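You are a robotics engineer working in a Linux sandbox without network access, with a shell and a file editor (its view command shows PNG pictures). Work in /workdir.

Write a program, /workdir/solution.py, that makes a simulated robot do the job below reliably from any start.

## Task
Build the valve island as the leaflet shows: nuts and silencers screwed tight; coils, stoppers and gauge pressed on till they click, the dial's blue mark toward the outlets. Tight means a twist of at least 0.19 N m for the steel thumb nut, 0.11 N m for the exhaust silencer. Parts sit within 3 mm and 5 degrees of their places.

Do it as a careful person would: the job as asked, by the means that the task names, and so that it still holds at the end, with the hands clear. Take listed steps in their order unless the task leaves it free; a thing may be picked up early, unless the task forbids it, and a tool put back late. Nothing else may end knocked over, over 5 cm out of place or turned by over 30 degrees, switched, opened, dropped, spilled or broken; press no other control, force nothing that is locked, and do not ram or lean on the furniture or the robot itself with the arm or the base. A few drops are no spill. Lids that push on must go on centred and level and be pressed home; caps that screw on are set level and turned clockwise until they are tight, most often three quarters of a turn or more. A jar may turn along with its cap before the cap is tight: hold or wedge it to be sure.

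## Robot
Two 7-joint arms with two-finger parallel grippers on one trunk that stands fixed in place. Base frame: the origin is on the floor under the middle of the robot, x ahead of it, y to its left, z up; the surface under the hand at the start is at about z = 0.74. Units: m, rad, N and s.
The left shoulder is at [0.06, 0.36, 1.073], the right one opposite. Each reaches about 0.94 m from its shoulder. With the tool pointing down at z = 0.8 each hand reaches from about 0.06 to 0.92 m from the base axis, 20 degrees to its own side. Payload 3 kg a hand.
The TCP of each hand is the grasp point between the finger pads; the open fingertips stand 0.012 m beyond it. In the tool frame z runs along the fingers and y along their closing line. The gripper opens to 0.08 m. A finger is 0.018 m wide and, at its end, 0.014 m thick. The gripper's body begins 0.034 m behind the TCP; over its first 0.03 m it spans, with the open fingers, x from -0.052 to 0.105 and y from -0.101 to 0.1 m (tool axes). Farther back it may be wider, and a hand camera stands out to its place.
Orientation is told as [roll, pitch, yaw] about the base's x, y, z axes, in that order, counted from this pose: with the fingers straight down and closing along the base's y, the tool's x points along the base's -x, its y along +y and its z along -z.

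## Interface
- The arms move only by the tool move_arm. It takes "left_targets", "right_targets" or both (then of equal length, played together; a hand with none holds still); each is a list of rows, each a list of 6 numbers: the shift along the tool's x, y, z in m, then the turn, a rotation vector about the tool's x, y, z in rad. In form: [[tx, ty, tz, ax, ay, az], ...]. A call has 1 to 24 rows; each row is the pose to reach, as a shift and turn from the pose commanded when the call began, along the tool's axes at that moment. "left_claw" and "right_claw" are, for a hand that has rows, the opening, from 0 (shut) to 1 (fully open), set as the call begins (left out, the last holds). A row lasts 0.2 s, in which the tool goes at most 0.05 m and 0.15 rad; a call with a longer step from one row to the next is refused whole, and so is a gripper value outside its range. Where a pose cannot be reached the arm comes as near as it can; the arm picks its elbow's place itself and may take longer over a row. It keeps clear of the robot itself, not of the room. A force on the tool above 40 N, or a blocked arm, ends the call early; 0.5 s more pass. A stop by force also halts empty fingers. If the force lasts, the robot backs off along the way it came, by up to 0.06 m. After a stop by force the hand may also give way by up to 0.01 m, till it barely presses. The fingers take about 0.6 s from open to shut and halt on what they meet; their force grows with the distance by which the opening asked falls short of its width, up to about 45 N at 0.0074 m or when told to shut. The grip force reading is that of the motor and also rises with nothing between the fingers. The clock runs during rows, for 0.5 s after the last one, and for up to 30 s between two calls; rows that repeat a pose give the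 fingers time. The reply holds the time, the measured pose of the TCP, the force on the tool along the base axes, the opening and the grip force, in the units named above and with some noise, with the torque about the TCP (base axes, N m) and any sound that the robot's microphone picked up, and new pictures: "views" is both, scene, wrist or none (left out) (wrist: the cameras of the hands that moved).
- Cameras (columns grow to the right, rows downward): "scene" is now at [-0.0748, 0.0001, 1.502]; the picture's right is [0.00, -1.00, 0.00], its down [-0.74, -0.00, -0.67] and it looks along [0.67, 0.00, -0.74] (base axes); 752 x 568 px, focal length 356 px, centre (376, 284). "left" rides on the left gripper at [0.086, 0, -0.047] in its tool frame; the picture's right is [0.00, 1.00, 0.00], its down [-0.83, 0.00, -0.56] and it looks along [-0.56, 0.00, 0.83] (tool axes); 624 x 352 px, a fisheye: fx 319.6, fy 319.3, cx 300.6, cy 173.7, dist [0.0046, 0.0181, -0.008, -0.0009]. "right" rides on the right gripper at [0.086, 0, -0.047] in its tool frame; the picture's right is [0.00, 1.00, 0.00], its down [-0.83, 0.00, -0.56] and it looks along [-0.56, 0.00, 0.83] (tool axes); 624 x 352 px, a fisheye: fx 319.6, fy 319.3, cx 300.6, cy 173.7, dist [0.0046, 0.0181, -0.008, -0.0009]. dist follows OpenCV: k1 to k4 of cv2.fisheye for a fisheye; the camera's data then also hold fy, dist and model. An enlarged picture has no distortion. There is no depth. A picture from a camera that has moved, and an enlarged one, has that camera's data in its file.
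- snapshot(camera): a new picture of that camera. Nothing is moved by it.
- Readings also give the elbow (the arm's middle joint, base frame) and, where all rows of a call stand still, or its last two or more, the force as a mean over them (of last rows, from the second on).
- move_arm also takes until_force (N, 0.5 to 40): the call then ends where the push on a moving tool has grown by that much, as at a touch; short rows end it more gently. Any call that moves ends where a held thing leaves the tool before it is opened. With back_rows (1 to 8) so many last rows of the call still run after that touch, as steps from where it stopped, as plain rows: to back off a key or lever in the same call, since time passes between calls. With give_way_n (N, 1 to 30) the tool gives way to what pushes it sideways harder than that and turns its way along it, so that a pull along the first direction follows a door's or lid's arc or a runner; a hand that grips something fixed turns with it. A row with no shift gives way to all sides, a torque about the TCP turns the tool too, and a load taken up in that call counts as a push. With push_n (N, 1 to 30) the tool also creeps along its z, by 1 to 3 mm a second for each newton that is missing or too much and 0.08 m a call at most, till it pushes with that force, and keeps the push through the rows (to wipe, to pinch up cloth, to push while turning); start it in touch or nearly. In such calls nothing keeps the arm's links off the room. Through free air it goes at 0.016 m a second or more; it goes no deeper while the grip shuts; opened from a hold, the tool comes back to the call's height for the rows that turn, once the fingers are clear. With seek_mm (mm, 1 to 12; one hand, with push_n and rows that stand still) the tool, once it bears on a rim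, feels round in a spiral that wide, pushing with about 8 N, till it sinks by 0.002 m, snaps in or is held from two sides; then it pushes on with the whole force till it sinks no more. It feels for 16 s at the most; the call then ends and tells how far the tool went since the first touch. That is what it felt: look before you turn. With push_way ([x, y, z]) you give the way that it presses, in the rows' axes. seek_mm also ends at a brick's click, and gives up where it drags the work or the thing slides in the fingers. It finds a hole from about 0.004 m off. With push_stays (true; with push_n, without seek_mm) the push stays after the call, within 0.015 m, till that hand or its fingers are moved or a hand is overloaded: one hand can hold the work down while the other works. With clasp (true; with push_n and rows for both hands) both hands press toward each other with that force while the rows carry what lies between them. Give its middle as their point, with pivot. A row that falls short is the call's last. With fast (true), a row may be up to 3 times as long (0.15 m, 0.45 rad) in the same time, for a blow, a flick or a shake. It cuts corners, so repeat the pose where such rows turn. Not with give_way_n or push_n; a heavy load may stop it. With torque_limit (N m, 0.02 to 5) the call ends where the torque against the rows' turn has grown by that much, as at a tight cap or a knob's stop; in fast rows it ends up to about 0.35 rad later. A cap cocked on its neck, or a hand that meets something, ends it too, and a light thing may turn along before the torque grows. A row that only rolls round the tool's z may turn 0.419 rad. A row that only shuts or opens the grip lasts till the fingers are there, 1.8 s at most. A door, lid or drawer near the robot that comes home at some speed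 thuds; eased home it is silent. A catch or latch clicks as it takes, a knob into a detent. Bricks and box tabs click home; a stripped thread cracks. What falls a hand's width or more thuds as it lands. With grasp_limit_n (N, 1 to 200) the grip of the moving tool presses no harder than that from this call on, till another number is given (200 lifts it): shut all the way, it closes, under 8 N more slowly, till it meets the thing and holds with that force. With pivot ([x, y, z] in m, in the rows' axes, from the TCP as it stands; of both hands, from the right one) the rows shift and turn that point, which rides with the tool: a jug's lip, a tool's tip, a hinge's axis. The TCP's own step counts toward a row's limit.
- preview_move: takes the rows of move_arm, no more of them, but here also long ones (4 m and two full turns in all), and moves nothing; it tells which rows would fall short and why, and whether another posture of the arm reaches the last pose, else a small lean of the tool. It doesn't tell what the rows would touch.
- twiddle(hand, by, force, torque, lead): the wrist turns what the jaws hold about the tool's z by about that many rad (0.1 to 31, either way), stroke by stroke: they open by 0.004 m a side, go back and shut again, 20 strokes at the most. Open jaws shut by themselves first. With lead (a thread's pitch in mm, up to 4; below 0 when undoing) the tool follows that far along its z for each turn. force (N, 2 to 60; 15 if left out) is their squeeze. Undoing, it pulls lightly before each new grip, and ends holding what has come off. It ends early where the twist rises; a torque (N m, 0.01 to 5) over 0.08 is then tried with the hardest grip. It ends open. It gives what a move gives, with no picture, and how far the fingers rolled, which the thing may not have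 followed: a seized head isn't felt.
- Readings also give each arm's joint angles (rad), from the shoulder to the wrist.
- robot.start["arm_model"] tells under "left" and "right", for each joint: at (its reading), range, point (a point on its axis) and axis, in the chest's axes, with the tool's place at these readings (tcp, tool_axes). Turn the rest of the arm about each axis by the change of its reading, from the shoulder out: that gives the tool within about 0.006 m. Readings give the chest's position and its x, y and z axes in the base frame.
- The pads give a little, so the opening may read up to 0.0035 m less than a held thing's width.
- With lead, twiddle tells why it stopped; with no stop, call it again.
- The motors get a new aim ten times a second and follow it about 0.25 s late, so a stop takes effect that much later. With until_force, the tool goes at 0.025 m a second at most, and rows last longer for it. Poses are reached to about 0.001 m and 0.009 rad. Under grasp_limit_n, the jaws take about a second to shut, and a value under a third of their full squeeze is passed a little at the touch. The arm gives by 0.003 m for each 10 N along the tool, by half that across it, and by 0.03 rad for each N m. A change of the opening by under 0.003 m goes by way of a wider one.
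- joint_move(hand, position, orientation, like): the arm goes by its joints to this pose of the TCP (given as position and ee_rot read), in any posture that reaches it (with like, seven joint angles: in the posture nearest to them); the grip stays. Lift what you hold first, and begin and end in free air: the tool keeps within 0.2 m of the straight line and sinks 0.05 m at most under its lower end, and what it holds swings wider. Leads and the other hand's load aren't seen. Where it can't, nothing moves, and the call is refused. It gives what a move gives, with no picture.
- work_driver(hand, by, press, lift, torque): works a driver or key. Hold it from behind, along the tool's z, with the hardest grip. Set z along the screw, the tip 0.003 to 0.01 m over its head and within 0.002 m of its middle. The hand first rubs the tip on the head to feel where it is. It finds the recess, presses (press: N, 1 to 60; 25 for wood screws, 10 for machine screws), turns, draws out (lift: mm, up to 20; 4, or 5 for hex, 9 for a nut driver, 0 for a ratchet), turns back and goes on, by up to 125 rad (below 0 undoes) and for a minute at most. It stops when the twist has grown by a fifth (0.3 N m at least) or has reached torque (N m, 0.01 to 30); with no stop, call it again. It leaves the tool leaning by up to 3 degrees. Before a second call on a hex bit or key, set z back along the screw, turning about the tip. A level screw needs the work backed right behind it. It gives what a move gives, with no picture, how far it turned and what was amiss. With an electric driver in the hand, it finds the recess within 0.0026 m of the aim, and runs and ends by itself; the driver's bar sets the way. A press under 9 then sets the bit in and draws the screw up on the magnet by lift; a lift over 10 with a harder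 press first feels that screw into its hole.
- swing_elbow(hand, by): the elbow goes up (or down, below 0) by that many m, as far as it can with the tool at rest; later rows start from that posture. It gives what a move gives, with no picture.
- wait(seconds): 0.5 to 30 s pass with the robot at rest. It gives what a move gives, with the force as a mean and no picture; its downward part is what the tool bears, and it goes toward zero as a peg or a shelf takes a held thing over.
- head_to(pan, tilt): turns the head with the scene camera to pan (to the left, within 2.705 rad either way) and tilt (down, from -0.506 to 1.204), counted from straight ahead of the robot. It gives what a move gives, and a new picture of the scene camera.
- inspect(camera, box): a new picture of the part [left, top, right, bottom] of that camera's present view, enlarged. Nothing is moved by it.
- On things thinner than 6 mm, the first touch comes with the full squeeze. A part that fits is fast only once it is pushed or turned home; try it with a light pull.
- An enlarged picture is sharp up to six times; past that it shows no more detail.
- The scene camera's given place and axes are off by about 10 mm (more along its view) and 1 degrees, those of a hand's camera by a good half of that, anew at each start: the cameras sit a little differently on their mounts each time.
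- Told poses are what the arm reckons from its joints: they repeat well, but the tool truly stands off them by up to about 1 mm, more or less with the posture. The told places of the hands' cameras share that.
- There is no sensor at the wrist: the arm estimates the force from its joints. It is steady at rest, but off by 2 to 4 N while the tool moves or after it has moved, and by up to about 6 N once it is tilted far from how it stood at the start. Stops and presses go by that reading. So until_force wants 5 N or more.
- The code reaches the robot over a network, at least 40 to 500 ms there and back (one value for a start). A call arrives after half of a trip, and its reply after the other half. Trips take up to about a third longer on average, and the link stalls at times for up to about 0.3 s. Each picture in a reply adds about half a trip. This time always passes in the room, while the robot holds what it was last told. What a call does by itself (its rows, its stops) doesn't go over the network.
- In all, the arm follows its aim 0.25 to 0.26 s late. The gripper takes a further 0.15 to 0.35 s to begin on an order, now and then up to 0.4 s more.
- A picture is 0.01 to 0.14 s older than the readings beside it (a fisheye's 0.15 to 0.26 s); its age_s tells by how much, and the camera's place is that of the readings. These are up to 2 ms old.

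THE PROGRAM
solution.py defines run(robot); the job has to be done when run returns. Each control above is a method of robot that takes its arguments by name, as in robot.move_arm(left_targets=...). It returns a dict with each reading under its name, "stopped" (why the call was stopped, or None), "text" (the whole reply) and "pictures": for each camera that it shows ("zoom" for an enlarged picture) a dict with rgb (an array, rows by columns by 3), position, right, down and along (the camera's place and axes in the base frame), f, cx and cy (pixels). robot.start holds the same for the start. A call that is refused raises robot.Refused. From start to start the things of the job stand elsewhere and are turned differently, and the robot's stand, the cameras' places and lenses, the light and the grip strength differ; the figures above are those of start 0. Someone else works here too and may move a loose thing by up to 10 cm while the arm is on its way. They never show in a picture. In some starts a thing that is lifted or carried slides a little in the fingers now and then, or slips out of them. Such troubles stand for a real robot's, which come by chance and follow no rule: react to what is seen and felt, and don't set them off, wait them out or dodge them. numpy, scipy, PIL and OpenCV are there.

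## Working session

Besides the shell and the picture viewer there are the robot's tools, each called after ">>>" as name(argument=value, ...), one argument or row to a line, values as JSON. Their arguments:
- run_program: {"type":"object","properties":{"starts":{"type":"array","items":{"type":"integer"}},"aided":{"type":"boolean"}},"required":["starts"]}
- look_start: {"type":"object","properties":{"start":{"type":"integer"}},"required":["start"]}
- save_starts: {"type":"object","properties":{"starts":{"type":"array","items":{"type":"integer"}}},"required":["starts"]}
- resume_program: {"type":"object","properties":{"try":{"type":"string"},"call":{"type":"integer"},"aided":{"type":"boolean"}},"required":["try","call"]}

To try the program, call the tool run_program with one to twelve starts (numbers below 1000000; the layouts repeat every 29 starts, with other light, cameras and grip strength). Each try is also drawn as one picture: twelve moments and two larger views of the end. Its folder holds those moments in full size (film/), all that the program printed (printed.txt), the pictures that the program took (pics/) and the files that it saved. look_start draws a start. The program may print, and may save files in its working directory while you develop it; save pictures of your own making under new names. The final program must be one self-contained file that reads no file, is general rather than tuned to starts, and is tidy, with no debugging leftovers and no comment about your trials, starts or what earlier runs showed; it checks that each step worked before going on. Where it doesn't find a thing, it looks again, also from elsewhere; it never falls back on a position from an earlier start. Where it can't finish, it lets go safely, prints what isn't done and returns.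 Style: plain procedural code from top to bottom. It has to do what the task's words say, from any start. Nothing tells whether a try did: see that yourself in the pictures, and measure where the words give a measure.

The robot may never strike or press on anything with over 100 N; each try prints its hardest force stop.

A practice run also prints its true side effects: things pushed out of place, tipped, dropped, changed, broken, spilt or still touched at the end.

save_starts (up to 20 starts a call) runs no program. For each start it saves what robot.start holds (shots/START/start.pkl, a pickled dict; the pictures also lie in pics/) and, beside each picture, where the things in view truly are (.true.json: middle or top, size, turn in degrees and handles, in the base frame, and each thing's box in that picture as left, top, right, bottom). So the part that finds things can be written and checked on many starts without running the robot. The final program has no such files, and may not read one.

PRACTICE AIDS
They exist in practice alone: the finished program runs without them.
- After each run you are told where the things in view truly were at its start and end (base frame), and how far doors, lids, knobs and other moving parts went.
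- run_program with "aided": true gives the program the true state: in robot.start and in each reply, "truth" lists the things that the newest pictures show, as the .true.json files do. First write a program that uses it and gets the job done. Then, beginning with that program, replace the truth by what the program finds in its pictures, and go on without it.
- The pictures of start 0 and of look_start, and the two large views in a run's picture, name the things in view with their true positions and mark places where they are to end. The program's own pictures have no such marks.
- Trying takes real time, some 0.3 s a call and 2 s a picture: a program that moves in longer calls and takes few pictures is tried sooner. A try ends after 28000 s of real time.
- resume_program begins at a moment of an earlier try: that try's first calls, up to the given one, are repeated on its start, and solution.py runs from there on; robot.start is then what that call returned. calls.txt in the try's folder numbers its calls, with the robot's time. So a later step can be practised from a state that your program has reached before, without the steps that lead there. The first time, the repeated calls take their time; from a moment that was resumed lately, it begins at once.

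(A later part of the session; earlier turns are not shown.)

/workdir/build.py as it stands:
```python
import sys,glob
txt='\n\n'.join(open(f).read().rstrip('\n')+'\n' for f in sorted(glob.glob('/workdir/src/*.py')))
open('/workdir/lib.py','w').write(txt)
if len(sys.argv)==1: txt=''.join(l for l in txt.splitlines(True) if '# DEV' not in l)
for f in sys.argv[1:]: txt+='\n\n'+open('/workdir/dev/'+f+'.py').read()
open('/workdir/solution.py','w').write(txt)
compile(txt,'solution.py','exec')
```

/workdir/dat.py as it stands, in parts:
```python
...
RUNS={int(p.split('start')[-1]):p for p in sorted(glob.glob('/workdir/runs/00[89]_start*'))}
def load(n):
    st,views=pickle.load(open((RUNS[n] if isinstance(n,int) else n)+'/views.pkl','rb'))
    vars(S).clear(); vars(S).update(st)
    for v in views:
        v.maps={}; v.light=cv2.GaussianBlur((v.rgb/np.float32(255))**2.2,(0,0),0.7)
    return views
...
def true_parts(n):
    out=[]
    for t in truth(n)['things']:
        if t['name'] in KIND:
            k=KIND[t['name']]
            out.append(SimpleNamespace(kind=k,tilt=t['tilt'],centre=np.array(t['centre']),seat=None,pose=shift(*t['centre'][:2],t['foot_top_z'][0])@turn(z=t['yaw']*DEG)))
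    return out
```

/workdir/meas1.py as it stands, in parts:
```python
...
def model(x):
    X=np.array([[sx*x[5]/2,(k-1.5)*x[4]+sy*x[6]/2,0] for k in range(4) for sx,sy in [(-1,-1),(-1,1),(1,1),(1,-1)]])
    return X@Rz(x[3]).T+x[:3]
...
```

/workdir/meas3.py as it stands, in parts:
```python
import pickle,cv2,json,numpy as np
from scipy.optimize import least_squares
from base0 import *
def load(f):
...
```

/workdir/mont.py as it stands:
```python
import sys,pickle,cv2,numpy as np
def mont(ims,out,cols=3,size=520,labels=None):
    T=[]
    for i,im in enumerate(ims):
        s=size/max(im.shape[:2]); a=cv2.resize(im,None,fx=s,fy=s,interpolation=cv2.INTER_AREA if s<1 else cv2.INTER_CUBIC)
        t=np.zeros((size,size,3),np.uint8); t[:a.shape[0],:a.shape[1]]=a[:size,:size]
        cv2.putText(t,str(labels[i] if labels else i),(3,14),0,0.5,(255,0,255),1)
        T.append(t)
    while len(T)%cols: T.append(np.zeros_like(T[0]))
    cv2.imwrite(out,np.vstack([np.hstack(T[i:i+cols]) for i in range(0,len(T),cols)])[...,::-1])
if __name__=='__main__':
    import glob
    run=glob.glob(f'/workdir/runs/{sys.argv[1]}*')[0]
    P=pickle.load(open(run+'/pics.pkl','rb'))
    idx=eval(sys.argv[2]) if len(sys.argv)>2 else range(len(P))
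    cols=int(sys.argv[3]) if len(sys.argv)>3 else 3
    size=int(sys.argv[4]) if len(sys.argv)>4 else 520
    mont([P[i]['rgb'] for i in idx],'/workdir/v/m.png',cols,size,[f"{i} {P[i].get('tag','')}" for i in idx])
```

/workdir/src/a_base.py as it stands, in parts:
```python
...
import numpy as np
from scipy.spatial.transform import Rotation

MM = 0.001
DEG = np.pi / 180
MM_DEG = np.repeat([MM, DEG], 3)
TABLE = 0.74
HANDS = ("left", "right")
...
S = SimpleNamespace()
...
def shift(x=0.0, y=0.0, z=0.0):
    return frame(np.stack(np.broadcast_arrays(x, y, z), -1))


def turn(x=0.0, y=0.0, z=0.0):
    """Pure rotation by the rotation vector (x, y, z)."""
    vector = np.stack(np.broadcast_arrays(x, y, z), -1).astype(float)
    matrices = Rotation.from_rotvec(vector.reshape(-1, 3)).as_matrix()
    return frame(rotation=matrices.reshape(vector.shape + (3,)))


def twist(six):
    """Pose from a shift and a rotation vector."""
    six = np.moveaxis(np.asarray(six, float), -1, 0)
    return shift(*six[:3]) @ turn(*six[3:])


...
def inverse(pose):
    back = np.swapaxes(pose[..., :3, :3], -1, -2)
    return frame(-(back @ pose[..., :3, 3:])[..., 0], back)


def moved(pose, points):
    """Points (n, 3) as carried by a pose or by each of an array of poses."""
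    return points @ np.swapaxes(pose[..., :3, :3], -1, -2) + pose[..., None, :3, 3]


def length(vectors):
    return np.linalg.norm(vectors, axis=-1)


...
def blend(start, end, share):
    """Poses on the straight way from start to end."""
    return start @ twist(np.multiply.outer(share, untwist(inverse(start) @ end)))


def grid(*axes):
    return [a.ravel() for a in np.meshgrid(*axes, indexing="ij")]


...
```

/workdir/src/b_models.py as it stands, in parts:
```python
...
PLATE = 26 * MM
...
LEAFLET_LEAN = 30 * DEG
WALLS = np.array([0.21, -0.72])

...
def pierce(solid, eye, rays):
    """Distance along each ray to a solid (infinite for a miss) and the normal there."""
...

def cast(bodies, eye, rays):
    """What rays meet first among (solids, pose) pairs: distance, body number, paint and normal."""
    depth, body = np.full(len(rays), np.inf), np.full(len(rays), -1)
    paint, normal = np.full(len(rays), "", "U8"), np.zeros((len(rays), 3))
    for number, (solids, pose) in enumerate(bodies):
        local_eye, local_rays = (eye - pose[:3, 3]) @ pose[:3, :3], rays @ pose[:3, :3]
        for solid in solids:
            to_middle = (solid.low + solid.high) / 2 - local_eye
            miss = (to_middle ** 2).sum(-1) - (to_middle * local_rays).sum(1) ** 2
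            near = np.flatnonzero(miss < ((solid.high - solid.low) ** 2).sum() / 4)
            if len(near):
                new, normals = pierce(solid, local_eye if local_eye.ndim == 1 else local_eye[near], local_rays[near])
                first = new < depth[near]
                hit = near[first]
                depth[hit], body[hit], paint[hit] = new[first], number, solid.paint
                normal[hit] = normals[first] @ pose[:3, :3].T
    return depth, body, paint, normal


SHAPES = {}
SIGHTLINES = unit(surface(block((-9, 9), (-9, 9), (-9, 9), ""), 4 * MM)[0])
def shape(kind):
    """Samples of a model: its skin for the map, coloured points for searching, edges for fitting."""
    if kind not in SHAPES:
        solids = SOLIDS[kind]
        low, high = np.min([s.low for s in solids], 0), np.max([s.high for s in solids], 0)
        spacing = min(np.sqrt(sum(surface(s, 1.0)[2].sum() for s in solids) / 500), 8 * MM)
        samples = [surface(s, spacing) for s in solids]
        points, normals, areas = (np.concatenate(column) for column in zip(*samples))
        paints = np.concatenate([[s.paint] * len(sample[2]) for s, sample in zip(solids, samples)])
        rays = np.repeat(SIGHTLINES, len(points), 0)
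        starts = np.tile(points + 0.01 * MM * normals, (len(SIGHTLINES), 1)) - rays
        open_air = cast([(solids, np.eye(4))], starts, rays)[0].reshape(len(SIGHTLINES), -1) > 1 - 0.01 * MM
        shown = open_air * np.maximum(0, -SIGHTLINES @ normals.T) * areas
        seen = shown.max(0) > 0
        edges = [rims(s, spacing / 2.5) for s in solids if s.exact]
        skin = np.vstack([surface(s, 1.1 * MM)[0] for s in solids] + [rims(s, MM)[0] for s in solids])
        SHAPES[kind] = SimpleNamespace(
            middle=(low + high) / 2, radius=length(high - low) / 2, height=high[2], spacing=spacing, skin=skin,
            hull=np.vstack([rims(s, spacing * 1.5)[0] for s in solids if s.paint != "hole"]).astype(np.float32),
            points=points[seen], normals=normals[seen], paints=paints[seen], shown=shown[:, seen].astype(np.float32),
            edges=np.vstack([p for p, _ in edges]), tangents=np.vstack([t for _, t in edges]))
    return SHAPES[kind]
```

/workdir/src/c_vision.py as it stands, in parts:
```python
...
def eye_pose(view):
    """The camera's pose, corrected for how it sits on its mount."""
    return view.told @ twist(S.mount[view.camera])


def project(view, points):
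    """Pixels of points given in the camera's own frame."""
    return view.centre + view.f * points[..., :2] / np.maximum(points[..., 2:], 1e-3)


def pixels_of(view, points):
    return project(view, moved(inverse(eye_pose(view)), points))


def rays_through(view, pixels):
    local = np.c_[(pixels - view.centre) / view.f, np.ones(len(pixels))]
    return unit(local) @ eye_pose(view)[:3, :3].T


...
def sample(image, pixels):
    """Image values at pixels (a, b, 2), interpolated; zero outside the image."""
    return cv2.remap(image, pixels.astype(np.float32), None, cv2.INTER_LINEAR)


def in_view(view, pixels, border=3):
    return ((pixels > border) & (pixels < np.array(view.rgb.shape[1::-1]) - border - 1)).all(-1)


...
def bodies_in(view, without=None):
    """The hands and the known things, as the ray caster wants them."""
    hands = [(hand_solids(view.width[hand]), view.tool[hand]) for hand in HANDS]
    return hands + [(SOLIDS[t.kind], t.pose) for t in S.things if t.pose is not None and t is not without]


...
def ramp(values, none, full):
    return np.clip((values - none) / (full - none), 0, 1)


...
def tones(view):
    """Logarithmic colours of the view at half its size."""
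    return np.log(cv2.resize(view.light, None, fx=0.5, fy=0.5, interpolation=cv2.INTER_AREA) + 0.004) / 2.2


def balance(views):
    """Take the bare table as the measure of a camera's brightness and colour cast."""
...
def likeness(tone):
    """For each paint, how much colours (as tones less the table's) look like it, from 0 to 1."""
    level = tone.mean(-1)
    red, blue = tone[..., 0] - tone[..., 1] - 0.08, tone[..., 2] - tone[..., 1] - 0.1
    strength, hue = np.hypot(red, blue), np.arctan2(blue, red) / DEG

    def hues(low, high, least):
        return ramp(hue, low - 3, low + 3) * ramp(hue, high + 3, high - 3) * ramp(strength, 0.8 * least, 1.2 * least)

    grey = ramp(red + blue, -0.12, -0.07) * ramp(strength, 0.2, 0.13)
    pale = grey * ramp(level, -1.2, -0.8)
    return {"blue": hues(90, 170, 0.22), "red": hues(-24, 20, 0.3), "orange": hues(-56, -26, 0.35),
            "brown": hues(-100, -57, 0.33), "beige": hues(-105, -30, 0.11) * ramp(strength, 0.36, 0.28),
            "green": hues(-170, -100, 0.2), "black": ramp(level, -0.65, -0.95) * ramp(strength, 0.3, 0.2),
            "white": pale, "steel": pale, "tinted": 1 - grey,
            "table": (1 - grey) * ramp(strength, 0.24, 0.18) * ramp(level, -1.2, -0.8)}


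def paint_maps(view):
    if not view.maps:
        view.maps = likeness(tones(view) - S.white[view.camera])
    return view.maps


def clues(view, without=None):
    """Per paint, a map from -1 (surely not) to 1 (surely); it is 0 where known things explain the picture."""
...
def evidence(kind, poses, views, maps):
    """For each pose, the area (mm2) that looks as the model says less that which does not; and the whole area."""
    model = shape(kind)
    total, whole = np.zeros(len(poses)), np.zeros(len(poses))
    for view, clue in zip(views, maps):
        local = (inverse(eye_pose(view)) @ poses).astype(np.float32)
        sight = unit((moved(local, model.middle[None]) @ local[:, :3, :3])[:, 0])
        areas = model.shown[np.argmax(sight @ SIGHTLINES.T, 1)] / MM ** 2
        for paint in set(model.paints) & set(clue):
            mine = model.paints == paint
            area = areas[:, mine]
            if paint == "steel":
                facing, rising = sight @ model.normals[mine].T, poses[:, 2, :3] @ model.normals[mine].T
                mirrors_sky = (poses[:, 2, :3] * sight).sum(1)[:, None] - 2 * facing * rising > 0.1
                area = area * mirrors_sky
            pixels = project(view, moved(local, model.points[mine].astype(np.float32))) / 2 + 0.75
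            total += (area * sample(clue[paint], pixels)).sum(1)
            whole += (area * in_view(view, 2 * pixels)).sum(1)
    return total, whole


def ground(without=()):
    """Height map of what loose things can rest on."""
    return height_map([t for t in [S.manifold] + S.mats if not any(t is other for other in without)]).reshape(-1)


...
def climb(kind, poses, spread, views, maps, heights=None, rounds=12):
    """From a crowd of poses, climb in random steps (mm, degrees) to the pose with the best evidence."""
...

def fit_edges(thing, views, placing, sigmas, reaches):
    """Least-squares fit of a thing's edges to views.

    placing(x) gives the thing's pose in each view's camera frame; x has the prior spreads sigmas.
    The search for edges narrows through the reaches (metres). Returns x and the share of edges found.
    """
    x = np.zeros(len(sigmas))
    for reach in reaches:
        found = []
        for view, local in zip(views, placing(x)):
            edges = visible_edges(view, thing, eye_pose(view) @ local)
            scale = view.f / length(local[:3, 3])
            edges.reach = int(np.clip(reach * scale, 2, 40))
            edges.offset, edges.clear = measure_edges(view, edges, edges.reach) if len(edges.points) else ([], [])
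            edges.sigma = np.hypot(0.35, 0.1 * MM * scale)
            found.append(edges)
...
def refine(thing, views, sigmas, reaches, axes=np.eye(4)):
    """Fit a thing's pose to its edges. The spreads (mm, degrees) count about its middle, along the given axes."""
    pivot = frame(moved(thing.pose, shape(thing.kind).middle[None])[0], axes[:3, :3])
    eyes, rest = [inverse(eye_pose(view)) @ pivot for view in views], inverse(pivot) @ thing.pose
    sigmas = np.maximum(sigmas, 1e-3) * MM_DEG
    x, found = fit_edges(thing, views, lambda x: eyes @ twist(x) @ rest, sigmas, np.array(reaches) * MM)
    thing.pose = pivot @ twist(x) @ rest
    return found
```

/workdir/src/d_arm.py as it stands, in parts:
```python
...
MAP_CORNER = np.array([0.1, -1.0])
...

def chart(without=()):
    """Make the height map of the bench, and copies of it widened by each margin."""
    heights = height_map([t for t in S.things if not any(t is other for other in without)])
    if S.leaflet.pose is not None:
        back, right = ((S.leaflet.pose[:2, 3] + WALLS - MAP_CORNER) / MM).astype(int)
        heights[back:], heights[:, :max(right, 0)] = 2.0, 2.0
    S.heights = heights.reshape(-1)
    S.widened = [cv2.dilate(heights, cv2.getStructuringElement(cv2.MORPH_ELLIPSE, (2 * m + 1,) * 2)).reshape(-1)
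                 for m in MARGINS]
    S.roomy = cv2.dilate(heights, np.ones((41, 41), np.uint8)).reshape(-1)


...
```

View /workdir/v/m.png

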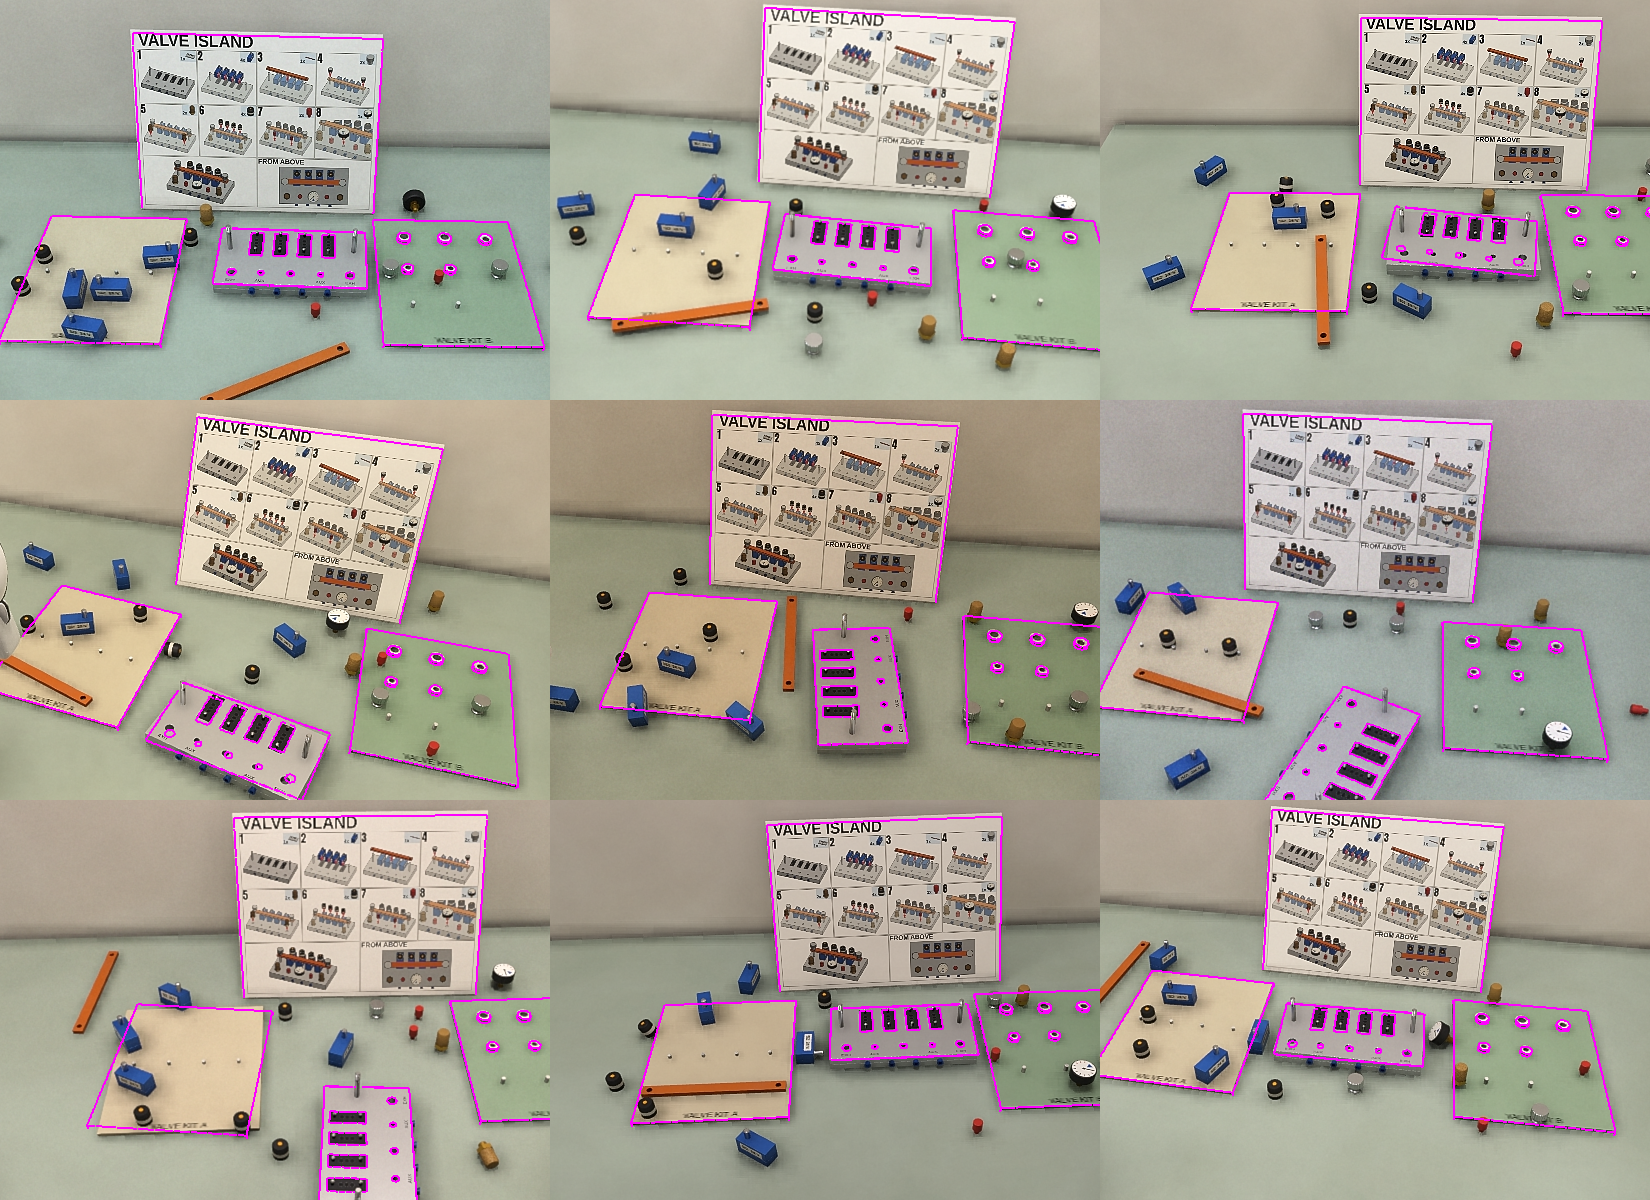

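```bash
cd /workdir && cat > t8.py <<'E'
from dat import *
C=pickle.load(open('cal1.pkl','rb'))
rows=[]
for n in (2,7,0,16):
    V=load(n); S.leaflet.pose=None; S.manifold.pose=None
    S.mount['scene']=C[n]['scene']; balance(V[:4]); m=paint_maps(V[0])
    f=lambda *k:cv2.resize((np.dstack([m[x] for x in k])*255).astype(np.uint8),None,fx=2,fy=2,interpolation=0)[150:440,50:700]
    rows.append(np.hstack([f('beige','green','black'),f('white','table','blue'),f('red','orange','brown')]))
cv2.imwrite('v/m.png',np.vstack(rows)[...,::-1])
E
python3 t8.py
```

```text
(no output)
```

View /workdir/v/m.png

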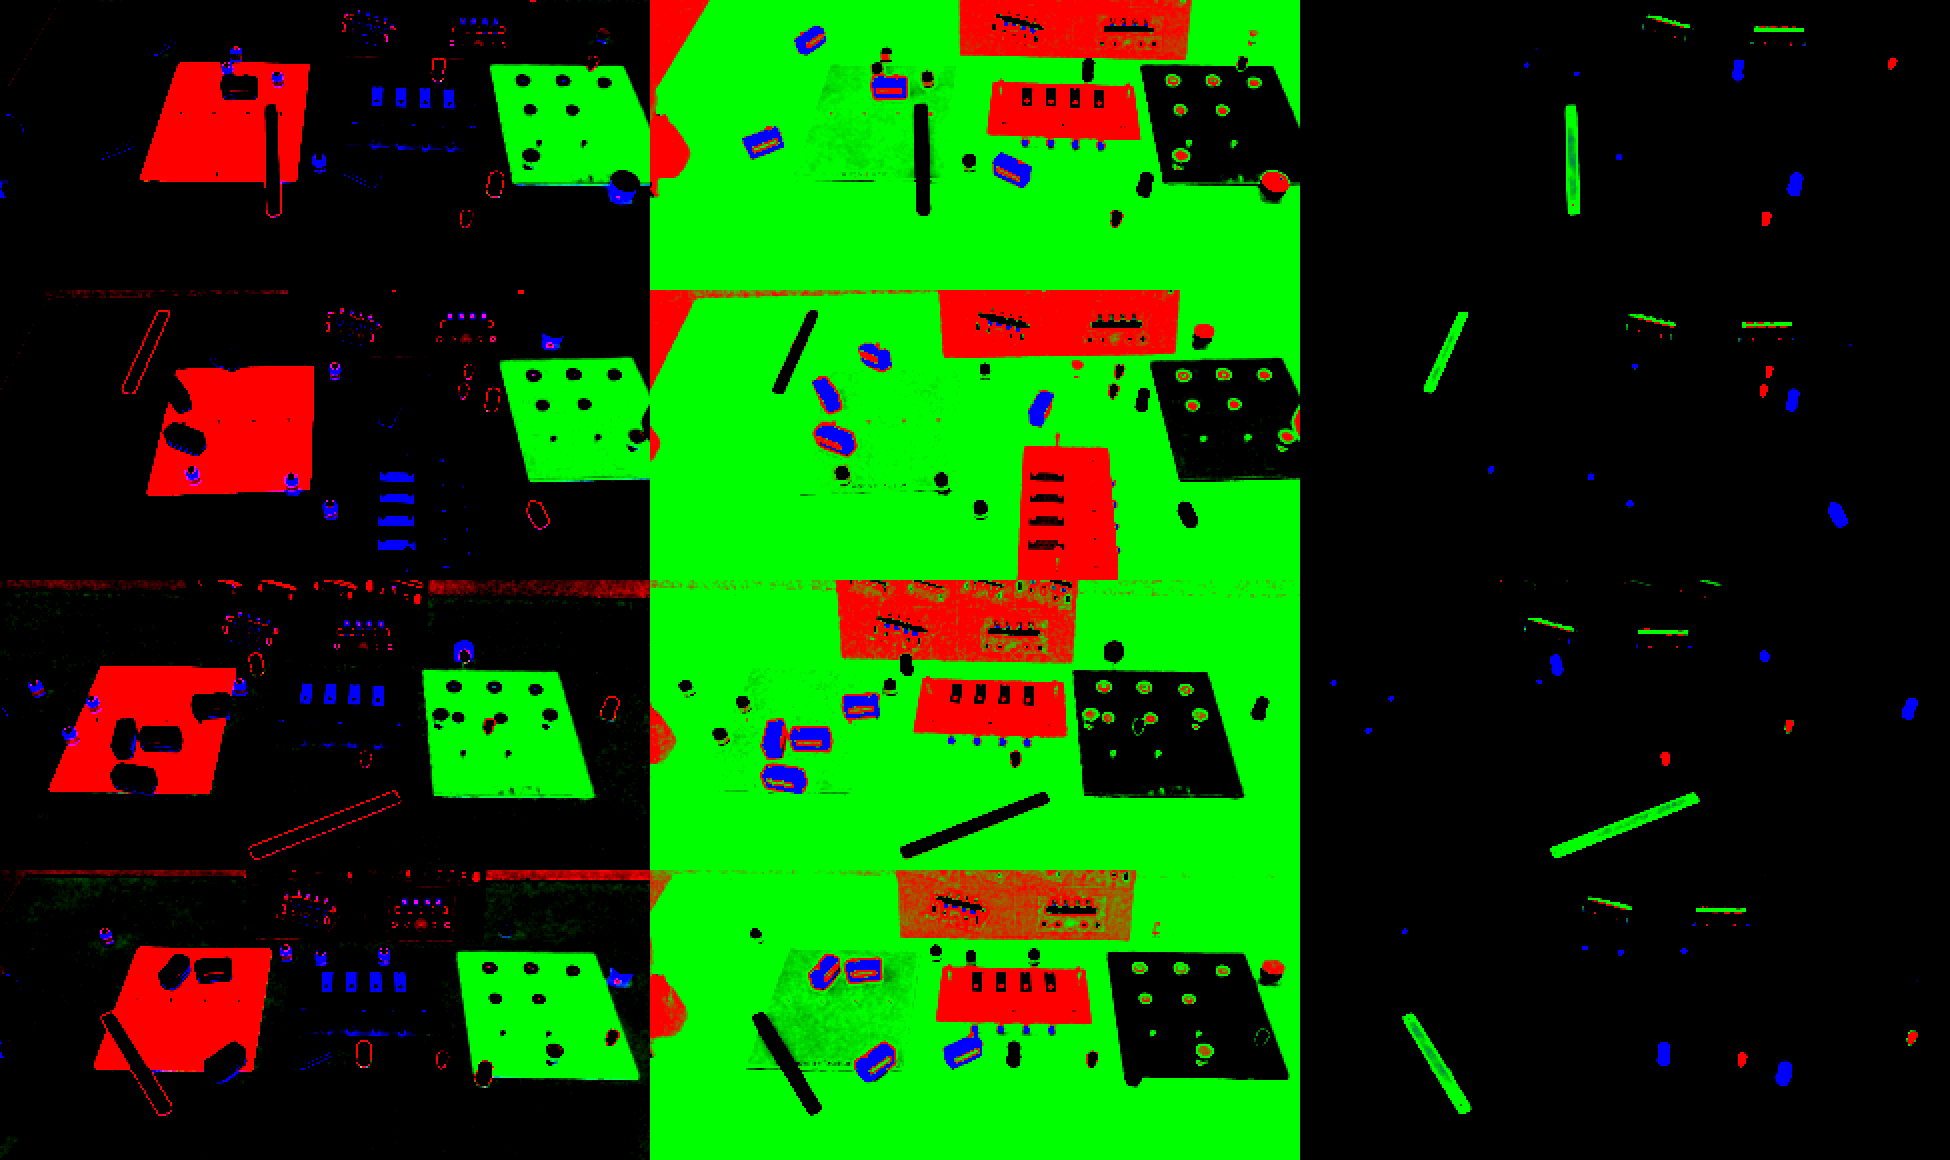

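```bash
cd /workdir && python3 - <<'E'
p='/workdir/src/c_vision.py'; s=open(p).read()
s=s.replace('''        areas = model.shown[np.argmax(sight @ SIGHTLINES.T, 1)] / MM ** 2
''','''        facing = sight @ model.normals.T
        areas = model.shown[np.argmax(sight @ SIGHTLINES.T, 1)] * np.maximum(-facing, 0) / MM ** 2
''')
s=s.replace('''                facing, rising = sight @ model.normals[mine].T, poses[:, 2, :3] @ model.normals[mine].T
                mirrors_sky = (poses[:, 2, :3] * sight).sum(1)[:, None] - 2 * facing * rising > 0.1
                area = area * mirrors_sky
''','''                rising = poses[:, 2, :3] @ model.normals[mine].T
                mirrors_ceiling = (poses[:, 2, :3] * sight).sum(1)[:, None] - 2 * facing[:, mine] * rising > 0.1
                area = area * mirrors_ceiling
''')
s=s.replace('"orange": hues(-56, -26, 0.35)','"orange": hues(-59, -26, 0.35)').replace('"brown": hues(-100, -57, 0.33)','"brown": hues(-100, -59, 0.33)')
open(p,'w').write(s)
p='/workdir/src/b_models.py'; s=open(p).read()
s=s.replace("shown = open_air * np.maximum(0, -SIGHTLINES @ normals.T) * areas","shown = open_air * areas")
open(p,'w').write(s)
E
python3 build.py; python3 t7.py | sed 's/array//g;s/np.float64//g;s/np.float32//g' | cut -c1-75; cat > t9.py <<'E'
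from dat import *
C=pickle.load(open('cal1.pkl','rb'))
for n in sorted(RUNS):
    V=load(n); S.manifold.pose=blend(C[n]['leftP'],C[n]['rightP'],.5)
    for c in ('left','right','scene'): S.mount[c]=C[n][c]
    out=[]
    for vs in (V[1:4],V[11:]):
        balance(vs); T=[];N=[];H={'bar':[],'silencer':[]}
        for v in vs:
            t=tones(v)-S.white[v.camera]; m=t[...,0]+t[...,2]-2*t[...,1]; hue=np.arctan2(t[...,2]-t[...,1]-.1,t[...,0]-t[...,1]-.08)/DEG
            x,y=grid(np.arange(.35,.95,.02),np.arange(-.55,.6,.02)); px=pixels_of(v,np.c_[x,y,0*x+TABLE]); ok=in_view(v,px)&(cast(bodies_in(v),eye_pose(v)[:3,3],rays_through(v,px))[1]<0)
            mm=sample(m,px[None]/2)[0][ok]; tt=sample(paint_maps(v)['beige']+paint_maps(v)['green'],px[None]/2)[0][ok]; T+=list(mm[tt<.3])
            for p in true_parts(n):
                if p.tilt>2: continue
                px=pixels_of(v,moved(p.pose,np.array([[0,0,shape(p.kind).height]])))
                if not in_view(v,px,10)[0]: continue
                if p.kind=='nut': N.append(sample(m,px[None]/2)[0,0])
                if p.kind in H: H[p.kind].append(sample(hue,px[None]/2)[0,0])
        out.append((np.percentile(T,[5,50,75,88]),np.percentile(N,[0,50,100]) if N else 0,[np.round(np.median(h)) if h else 0 for h in H.values()]))
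    print(n,out)
E
python3 t9.py | sed 's/array//g;s/np.float64//g;s/np.float32//g;s/, dtype=float32//g'
```

```text
0 man [ 1.1  -1.23] -0.4 0.84 leaf [168.78  41.01] -1.1 0.69 walls [586.2 2
1 man [ 0.56 -0.44] -0.4 0.86 leaf [199.28 -16.56] 0.6 0.54 walls [547.11 2
2 man [ 1.11 -2.27] -0.7 0.85 leaf [167.5 -44.1] -1.8 0.79 walls [464.73 24
3 man [ 0.27 -1.44] -0.1 0.89 leaf [197.57 -20.36] -1.5 0.8 walls [401.02 4
4 man [-0.56  1.43] 0.2 0.87 leaf [181.28  90.38] -0.9 0.81 walls [458.29 5
5 man [0.38 0.4 ] 0.0 0.88 leaf [190.4   10.45] 1.6 0.82 walls [379.94 387.
7 man [0.12 0.15] -0.3 0.88 leaf [169.01  -7.56] -1.4 0.8 walls [457.32 551
10 man [-0.03 -1.14] -0.1 0.87 leaf [181.43 -12.19] 1.3 0.82 walls [518.3 1
12 man [-0.55 -0.11] 0.3 0.85 leaf [181.26  -8.76] -1.0 0.66 walls [175.26 
13 man [ 0.58 -0.16] -0.3 0.87 leaf [180.17 -29.22] 2.2 0.8 walls [387.51 3
16 man [-0.93  0.11] -0.3 0.84 leaf [179.46  -0.27] -0.1 0.53 walls [228.75
0 [(([-0.02, -0.01,  0.  ,  0.03]), ([0.11, 0.11, 0.12]), [(-54.0), (-68.0)]), (([-0.01,  0.03,  0.04,  0.05]), ([0.15, 0.16, 0.17]), [(-46.0), (-66.0)])]
1 [(([-0.02, -0.  ,  0.  ,  0.01]), ([0.12, 0.13, 0.14]), [(-56.0), (-68.0)]), (([-0.01,  0.03,  0.04,  0.05]), ([0.15, 0.18, 0.19]), [(-47.0), (-66.0)])]
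2 [(([-0.02, -0.  ,  0.  ,  0.01]), ([0.1 , 0.11, 0.13]), [(-54.0), (-68.0)]), (([0.01, 0.06, 0.07, 0.07]), ([0.15, 0.17, 0.22]), [(-49.0), (-62.0)])]
3 [(([-0.02,  0.  ,  0.01,  0.01]), ([0.12, 0.12, 0.13]), [(-54.0), (-67.0)]), (([-0.01,  0.02,  0.03,  0.04]), ([0.14, 0.16, 0.18]), [0, (-66.0)])]
4 [(([-0.03, -0.01,  0.  ,  0.01]), ([0.12, 0.12, 0.13]), [(-53.0), (-67.0)]), (([-0.01,  0.02,  0.03,  0.04]), ([0.15, 0.17, 0.21]), [(-49.0), (-64.0)])]
5 [(([-0.02,  0.  ,  0.01,  0.02]), ([0.13, 0.13, 0.16]), [(-53.0), (-66.0)]), (([0.01, 0.03, 0.04, 0.05]), ([0.17, 0.18, 0.19]), [0, (-64.0)])]
7 [(([-0.02, -0.  ,  0.01,  0.01]), ([0.11, 0.13, 0.13]), [(-54.0), (-68.0)]), (([-0.02,  0.02,  0.03,  0.04]), ([0.13, 0.15, 0.16]), [0, (-66.0)])]
10 [(([-0.02, -0.  ,  0.  ,  0.01]), ([0.11, 0.12, 0.12]), [(-54.0), (-66.0)]), (([-0.01,  0.02,  0.03,  0.03]), ([0.12, 0.14, 0.17]), [(-96.0), (-65.0)])]
12 [(([-0.02,  0.  ,  0.01,  0.01]), ([0.12, 0.12, 0.13]), [(-54.0), (-68.0)]), (([-0.03,  0.01,  0.02,  0.04]), ([0.16, 0.17, 0.19]), [(-45.0), (-66.0)])]
13 [(([-0.01,  0.01,  0.02,  0.02]), ([0.14, 0.15, 0.15]), [(-53.0), (-65.0)]), (([0.01, 0.04, 0.05, 0.06]), ([0.18, 0.19, 0.22]), [0, (-59.0)])]
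16 [(([-0.03, -0.01, -0.  ,  0.01]), ([0.12, 0.12, 0.12]), [(-54.0), (-67.0)]), (([-0.02,  0.02,  0.03,  0.05]), ([0.15, 0.15, 0.16]), [(-44.0), (-63.0)])]
```

```bash
cd /workdir && python3 - <<'E'
p='/workdir/src/c_vision.py'; s=open(p).read()
s=s.replace('ramp(red + blue, -0.12, -0.07)','ramp(red + blue, -0.13, -0.09)')
old=s[s.index('    return {"blue": hues'):s.index("def paint_maps")]
s=s.replace(old,'''    return {"blue": hues(90, 170, 0.22), "red": hues(-24, 20, 0.3), "green": hues(-170, -100, 0.2),
            "orange": hues(-66, -26, 0.35) * ramp(red, 0.32, 0.42),
            "brown": hues(-100, -50, 0.33) * ramp(red, 0.5, 0.4),
            "beige": hues(-105, -30, 0.11) * ramp(strength, 0.36, 0.28),
            "black": ramp(level, -0.65, -0.95) * ramp(strength, 0.3, 0.2),
            "white": pale, "steel": pale, "tinted": 1 - grey,
            "table": (1 - grey) * ramp(strength, 0.24, 0.18) * ramp(level, -1.2, -0.8)}


''')
s+='''

def calibrate(views):
    """Find how a camera sits on its mount from its views of the manifold; a hand's camera also places that."""
    camera, model = views[0].camera, shape("manifold")
    told = np.array([view.told for view in views])
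    spread = np.array([6, 6, 6, 0.8, 0.8, 0.8] + ([20, 20, 0.4, 0.05, 0.05, 3] if camera in HANDS else [1e-3] * 6))
    start = S.manifold.pose
    balance(views)
    seen = []
    for view in views:
        crowd = start @ twist(S.random.normal(size=(300, 6)) * [12, 12, 6, 0, 0, 1] * MM_DEG)
        S.manifold.pose = climb("manifold", crowd, (8, 8, 6, 0, 0, 2), [view], [clues(view, S.manifold)]).pose
        refine(S.manifold, [view], (8, 8, 8, 1, 1, 2), (4, 2, 1))
        seen.append(pixels_of(view, moved(S.manifold.pose, model.edges[::20])))

    def placing(x):
        play_of_arm = twist(x[12:].reshape(-1, 6)) if len(x) > 12 else np.eye(4)
        return inverse(told @ twist(x[:6]) @ play_of_arm) @ start @ twist(x[6:12])

    def misses(x):
        return np.concatenate([(project(view, moved(local, model.edges[::20])) - pixels).ravel() / 3
                               for view, local, pixels in zip(views, placing(x), seen)])

    sigmas = spread * np.tile(MM_DEG, 2)
    first = least_squares(lambda y: np.r_[misses(y * sigmas), y], np.zeros(12), loss="soft_l1").x * sigmas
    sigmas = np.r_[sigmas, np.tile(np.repeat([0.3, 0.06], 3) * MM_DEG, len(views) * (camera in HANDS))]
    x, found = fit_edges(S.manifold, views, placing, sigmas, np.array([3, 2, 1, 1]) * MM,
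                         np.r_[first, np.zeros(len(sigmas) - 12)])
    S.mount[camera], S.manifold.pose = x[:6], start @ twist(x[6:12])
    balance(views)
    return found


# ---------------------------------------------------------------- finding things

MAIN_PAINT = {"bar": "orange", "valve": "blue", "gauge": "black", "coil": "black", "stopper": "red",
              "silencer": "brown", "nut": "steel"}
LEVEL = (1, 1, 0, 0, 0, 1)


def find_bench(wide):
    """Place the mats, the manifold and the leaflet from one wide view. Tells whether all were found."""
    def best_of(kind, count, xs, ys, z, yaw, lean, spread):
        crowd = shift(S.random.uniform(*xs, count), S.random.uniform(*ys, count), z)
        crowd = crowd @ turn(z=S.random.uniform(-yaw, yaw, count)) @ turn(y=lean)
        return climb(kind, crowd, np.multiply(LEVEL, spread), [wide], [clues(wide)], rounds=20)

    for thing in [S.manifold, S.leaflet] + S.mats:
        thing.pose = None
    shares = []
    for thing, kind, *search in ((S.mats[0], "left mat", 600, (0.5, 0.9), (0, 0.6), TABLE, 0.1, 0, 12),
                                 (S.mats[1], "right mat", 600, (0.5, 0.9), (-0.6, 0), TABLE, 0.1, 0, 12),
                                 (S.manifold, "manifold", 9000, (0.3, 0.9), (-0.3, 0.35), TABLE + PLATE, np.pi, 0, 20),
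                                 (S.leaflet, "leaflet foot", 1500, (0.7, 1), (-0.3, 0.3), TABLE, 0, LEAFLET_LEAN, 8)):
        best = best_of(kind, *search)
        thing.pose = best.pose
        shares.append(best.share)
    return min(shares) > 0.3 and shares[2] > 0.65


def seeds(kind, views, maps, count):
    """Places on the bench where the views show unexplained patches of a part's main paint."""
    found = []
    for view, clue in zip(views, maps):
        eye = eye_pose(view)[:3, 3]
        size = 2.5 * MM * view.f * -eye_pose(view)[2, 2] / (eye[2] - TABLE)
        patches = cv2.GaussianBlur(np.maximum(clue[MAIN_PAINT[kind]], 0), (0, 0), max(size, 1))
        rows, columns = np.nonzero((patches == cv2.dilate(patches, np.ones((7, 7)))) & (patches > 0.15))
        rays = rays_through(view, 2.0 * np.c_[columns, rows] - 1.5)
        spots = eye + rays * (TABLE + 0.018 - eye[2]) / np.minimum(rays[:, 2:], -1e-6)
        found += [(-strength, *spot) for strength, spot in zip(patches[rows, columns], spots)]
    middle = (S.mats[0].pose[:2, 3] + S.mats[1].pose[:2, 3]) / 2
    spots = []
    for _, *spot in sorted(found):
        on_table = (abs(spot[:2] - middle) < abs(WALLS)).all()
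        if on_table and all(length(spot - other) > shape(kind).radius for other in spots):
            spots.append(np.array(spot))
    return spots[:count]


def guesses(kind, spot, views, maps, heights):
    """For each way that a part may rest near a spot, its best pose there and how well that fits; the best first."""
    model, count = shape(kind), 500
    ways = [("upright", 0, 0, 0.12), ("leaning", 0, 4 if kind == "bar" else 14, 0)]
    if kind != "bar":
        ways += [("lying", 90, 6, 0), ("upturned", 180, 3, -0.04)]
    results = []
    for way, angle, play, favour in ways:
        scatter_mm = S.random.normal(size=(count, 6)) * ([model.radius / 2.5 / MM] * 2 + [0, play, play, 0])
        crowd = shift(*spot) @ twist(scatter_mm * MM_DEG) @ turn(z=S.random.uniform(0, 2 * np.pi, count))
        crowd = crowd @ turn(y=angle * DEG) @ turn(z=S.random.integers(0, 4, count) * np.pi / 2) @ shift(*-model.middle)
        steps = (model.radius / 4 / MM,) * 2 + (0, play / 2, play / 2, 20 if kind in ("valve", "bar") else 40)
        best = climb(kind, crowd, steps, views, maps, heights)
        if best.share > 0.1:
            trial = SimpleNamespace(kind=kind, pose=best.pose)
            best.edges = refine(trial, views, (3, 3, 1, play / 3, play / 3, 5), (2.5, 1.5, 1))
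            best.pose, best.way = trial.pose, way
            total, whole = evidence(kind, trial.pose[None], views, maps)
            best.total, best.share, best.favour = total[0], total[0] / max(whole[0], 50), favour
            results.append(best)
    for result in results:
        result.worth = result.total / max(max(r.total for r in results), 1) + result.edges + result.favour
    return sorted(results, key=lambda result: -result.worth)


def sees(view, point, border=10):
    return in_view(view, pixels_of(view, np.array([point])), border)[0]


def survey(views, kinds=tuple(MAIN_PAINT)):
    """Look in the views for the parts whose place is not known."""
    for kind in kinds:
        while lost := [thing for thing in S.things if thing.kind == kind and thing.pose is None]:
            maps = [clues(view) for view in views]
            heights = ground()
            finds = []
            for spot in seeds(kind, views, maps, 2 * len(lost) + 6 * (kind == "gauge") + 2):
                showing = [k for k, view in enumerate(views) if sees(view, spot, 0)]
                finds += guesses(kind, spot, [views[k] for k in showing], [maps[k] for k in showing], heights)[:1]
            S.finds = getattr(S, "finds", []) + [(kind, f) for f in finds]  # DEV
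            places = []
            for find in sorted(finds, key=lambda find: -find.share - find.edges):
                middle = moved(find.pose, shape(kind).middle[None])[0]
                if lost and convincing(find) and all(length(middle - p) > 2 * shape(kind).radius for p in places):
                    lost.pop().pose = find.pose
                    places.append(middle)
            if not places:
                break


def convincing(find):
    return find.share > 0.3 and find.edges > 0.3 and find.share + find.edges > 0.9
'''
s=s.replace("def fit_edges(thing, views, placing, sigmas, reaches):","def fit_edges(thing, views, placing, sigmas, reaches, x):").replace("    x = np.zeros(len(sigmas))\n    for reach","    for reach")
s=s.replace("sigmas, np.array(reaches) * MM)","sigmas, np.array(reaches) * MM,\n                         np.zeros(6))")
open(p,'w').write(s)
p='/workdir/src/a_base.py'; s=open(p).read()
s=s.replace("from scipy.spatial","from scipy.optimize import least_squares\nfrom scipy.spatial")
open(p,'w').write(s)
p='/workdir/src/b_models.py'; s=open(p).read()
s=s.replace("WALLS = np.array([0.21, -0.72])","WALLS = np.array([0.375, -0.68])  # back and right wall, from midway between the mats")
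old=s[s.index("def cast("):s.index("SHAPES = {}")]
s=s.replace(old,'''def passing(low, high, eye, rays):
    """Numbers of the rays that pass through the ball round a box."""
    to_middle = (low + high) / 2 - eye
    miss = (to_middle ** 2).sum(-1) - np.einsum("...k,...k", to_middle, rays) ** 2
    return np.flatnonzero(miss < ((high - low) ** 2).sum() / 4)


def bounds(solids):
    return np.min([solid.low for solid in solids], 0), np.max([solid.high for solid in solids], 0)


def cast(bodies, eye, rays):
    """What rays meet first among (solids, pose) pairs: distance, body number, paint and normal."""
    depth, body = np.full(len(rays), np.inf), np.full(len(rays), -1)
    paint, normal = np.full(len(rays), "", "U6"), np.zeros((len(rays), 3))
    for number, (solids, pose) in enumerate(bodies):
        local_eye, local_rays = (eye - pose[:3, 3]) @ pose[:3, :3], rays @ pose[:3, :3]
        close = passing(*bounds(solids), local_eye, local_rays)
        local_eye, local_rays = np.broadcast_to(local_eye, rays.shape)[close], local_rays[close]
        for solid in solids if len(close) else ():
            near = passing(solid.low, solid.high, local_eye, local_rays)
            new, normals = pierce(solid, local_eye[near], local_rays[near])
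            first = new < depth[close[near]]
            hit = close[near[first]]
            depth[hit], body[hit], paint[hit] = new[first], number, solid.paint
            normal[hit] = normals[first] @ pose[:3, :3].T
    return depth, body, paint, normal


''')
s=s.replace("        low, high = np.min([s.low for s in solids], 0), np.max([s.high for s in solids], 0)\n","        low, high = bounds(solids)\n")
open(p,'w').write(s)
p='/workdir/src/d_arm.py'; s=open(p).read()
s=s.replace("""    if S.leaflet.pose is not None:
        back, right = ((S.leaflet.pose[:2, 3] + WALLS - MAP_CORNER) / MM).astype(int)""","""    if S.leaflet.pose is not None:
        back, right = ((bench_middle() + WALLS - MAP_CORNER) / MM).astype(int)""")
s=s.replace("def chart(","def bench_middle():\n    return (S.mats[0].pose[:2, 3] + S.mats[1].pose[:2, 3]) / 2\n\n\ndef chart(")
open(p,'w').write(s)
p='/workdir/src/c_vision.py'; s=open(p).read()
s=s.replace("    middle = (S.mats[0].pose[:2, 3] + S.mats[1].pose[:2, 3]) / 2\n","").replace("spot[:2] - middle","spot[:2] - bench_middle()")
open(p,'w').write(s)
E
python3 build.py; cat > t10.py <<'E'
from dat import *
import time,sys
C=pickle.load(open('cal1.pkl','rb'))
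for n in eval(sys.argv[1]):
    V=load(n); S.leaflet.pose=None; S.manifold.pose=None
    t0=time.time(); balance(V[:4]); ok=find_bench(V[0]); t1=time.time()
    q=[]
    for vs in (V[4:9],V[11:16],[V[0],V[2]]):
        q.append(calibrate(vs)); c=vs[0].camera; d=(S.mount[c]-C[n][c])/MM_DEG
        print(n,c,round(q[-1],2),d,end=' ')
    balance(V[:4]); find_bench(V[0]) if 0 else 0
    print(ok,round(t1-t0),round(time.time()-t1))
    pickle.dump({k:v for k,v in vars(S).items() if k!='last'},open(f'v/st{n}.pkl','wb'))
E
export OMP_NUM_THREADS=1 OPENBLAS_NUM_THREADS=1; (python3 t10.py [0,1,2,3,4,5] > v/a.txt 2>&1 & python3 t10.py [7,10,12,13,16] > v/b.txt 2>&1; wait); cat v/a.txt v/b.txt
```

```text
0 left 0.22 [ 1.74  8.39 -1.76  0.12 -0.11  0.59] 0 right 0.18 [11.22  1.34 -4.25 -0.01 -0.3  -0.43] 0 scene 0.0 [ 4.74 19.04  0.69  0.15 -0.3   0.73] True 6 6
1 left 0.95 [-0.07  0.27 -0.    0.06  0.03 -0.03] 1 right 0.95 [ 0.24 -0.51  0.82 -0.06 -0.05  0.06] 1 scene 0.89 [ 3.75 -0.66  0.05 -0.05 -0.18 -0.07] True 4 7
2 left 0.93 [-1.43 -1.    0.97 -0.16  0.22 -0.15] 2 right 0.95 [ 0.41  0.16  0.32  0.05 -0.07  0.03] 2 scene 0.92 [ 3.15  2.43  0.2   0.12 -0.1  -0.04] True 4 8
3 left 0.94 [ 0.11  0.21 -0.09  0.03 -0.04 -0.06] 3 right 0.95 [ 0.02 -0.21  0.86 -0.02 -0.01  0.02] 3 scene 0.96 [ 3.07  2.35  1.62  0.15 -0.17  0.02] True 4 7
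4 left 0.95 [-0.12  0.13 -0.04  0.    0.01  0.07] 4 right 0.95 [-0.34 -0.33  0.59 -0.03  0.05  0.02] 4 scene 0.93 [-6.27  5.05  3.24  0.22  0.36 -0.35] True 4 8
5 left 0.95 [-0.17  0.19 -0.28 -0.01  0.06 -0.3 ] 5 right 0.95 [ 0.11 -0.09  0.33 -0.03 -0.04 -0.16] 5 scene 0.94 [ 7.44 10.88  5.32  0.7  -0.41  0.  ] True 3 7
7 left 0.95 [ 0.35  0.4   0.02  0.03 -0.06 -0.2 ] 7 right 0.94 [-0.43  0.04  0.79  0.03  0.02 -0.43] 7 scene 0.94 [ 0.78 -0.75  0.61 -0.08 -0.07 -0.31] True 6 7
10 left 0.95 [ 0.27 -0.29 -0.05 -0.06 -0.08  0.11] 10 right 0.94 [ 0.24 -0.06  0.16  0.01 -0.03  0.16] 10 scene 0.92 [-1.37 -0.41 -0.68 -0.02  0.01  0.14] True 3 8
12 left 0.92 [-1.53 -1.95  1.16 -0.27  0.34  0.21] 12 right 0.94 [-0.17 -0.47  0.44 -0.05  0.02  0.01] 12 scene 0.91 [-0.43  3.   -0.86  0.09  0.03  0.07] True 4 7
13 left 0.14 [ 3.66 -7.76 -2.96  0.71 -0.02  0.4 ] 13 right 0.14 [-5.39  7.71  2.83 -0.8  -0.33 -0.33] 13 scene 0.28 [-0.9   3.71 -3.24  0.28  1.52 -0.92] False 3 7
16 left 0.95 [-0.66  0.06  0.58  0.01  0.11  0.15] 16 right 0.95 [ 0.39  0.24  0.68  0.1  -0.06 -0.01] 16 scene 0.92 [ 0.63  1.41 -0.39  0.04 -0.04  0.31] True 3 8
```

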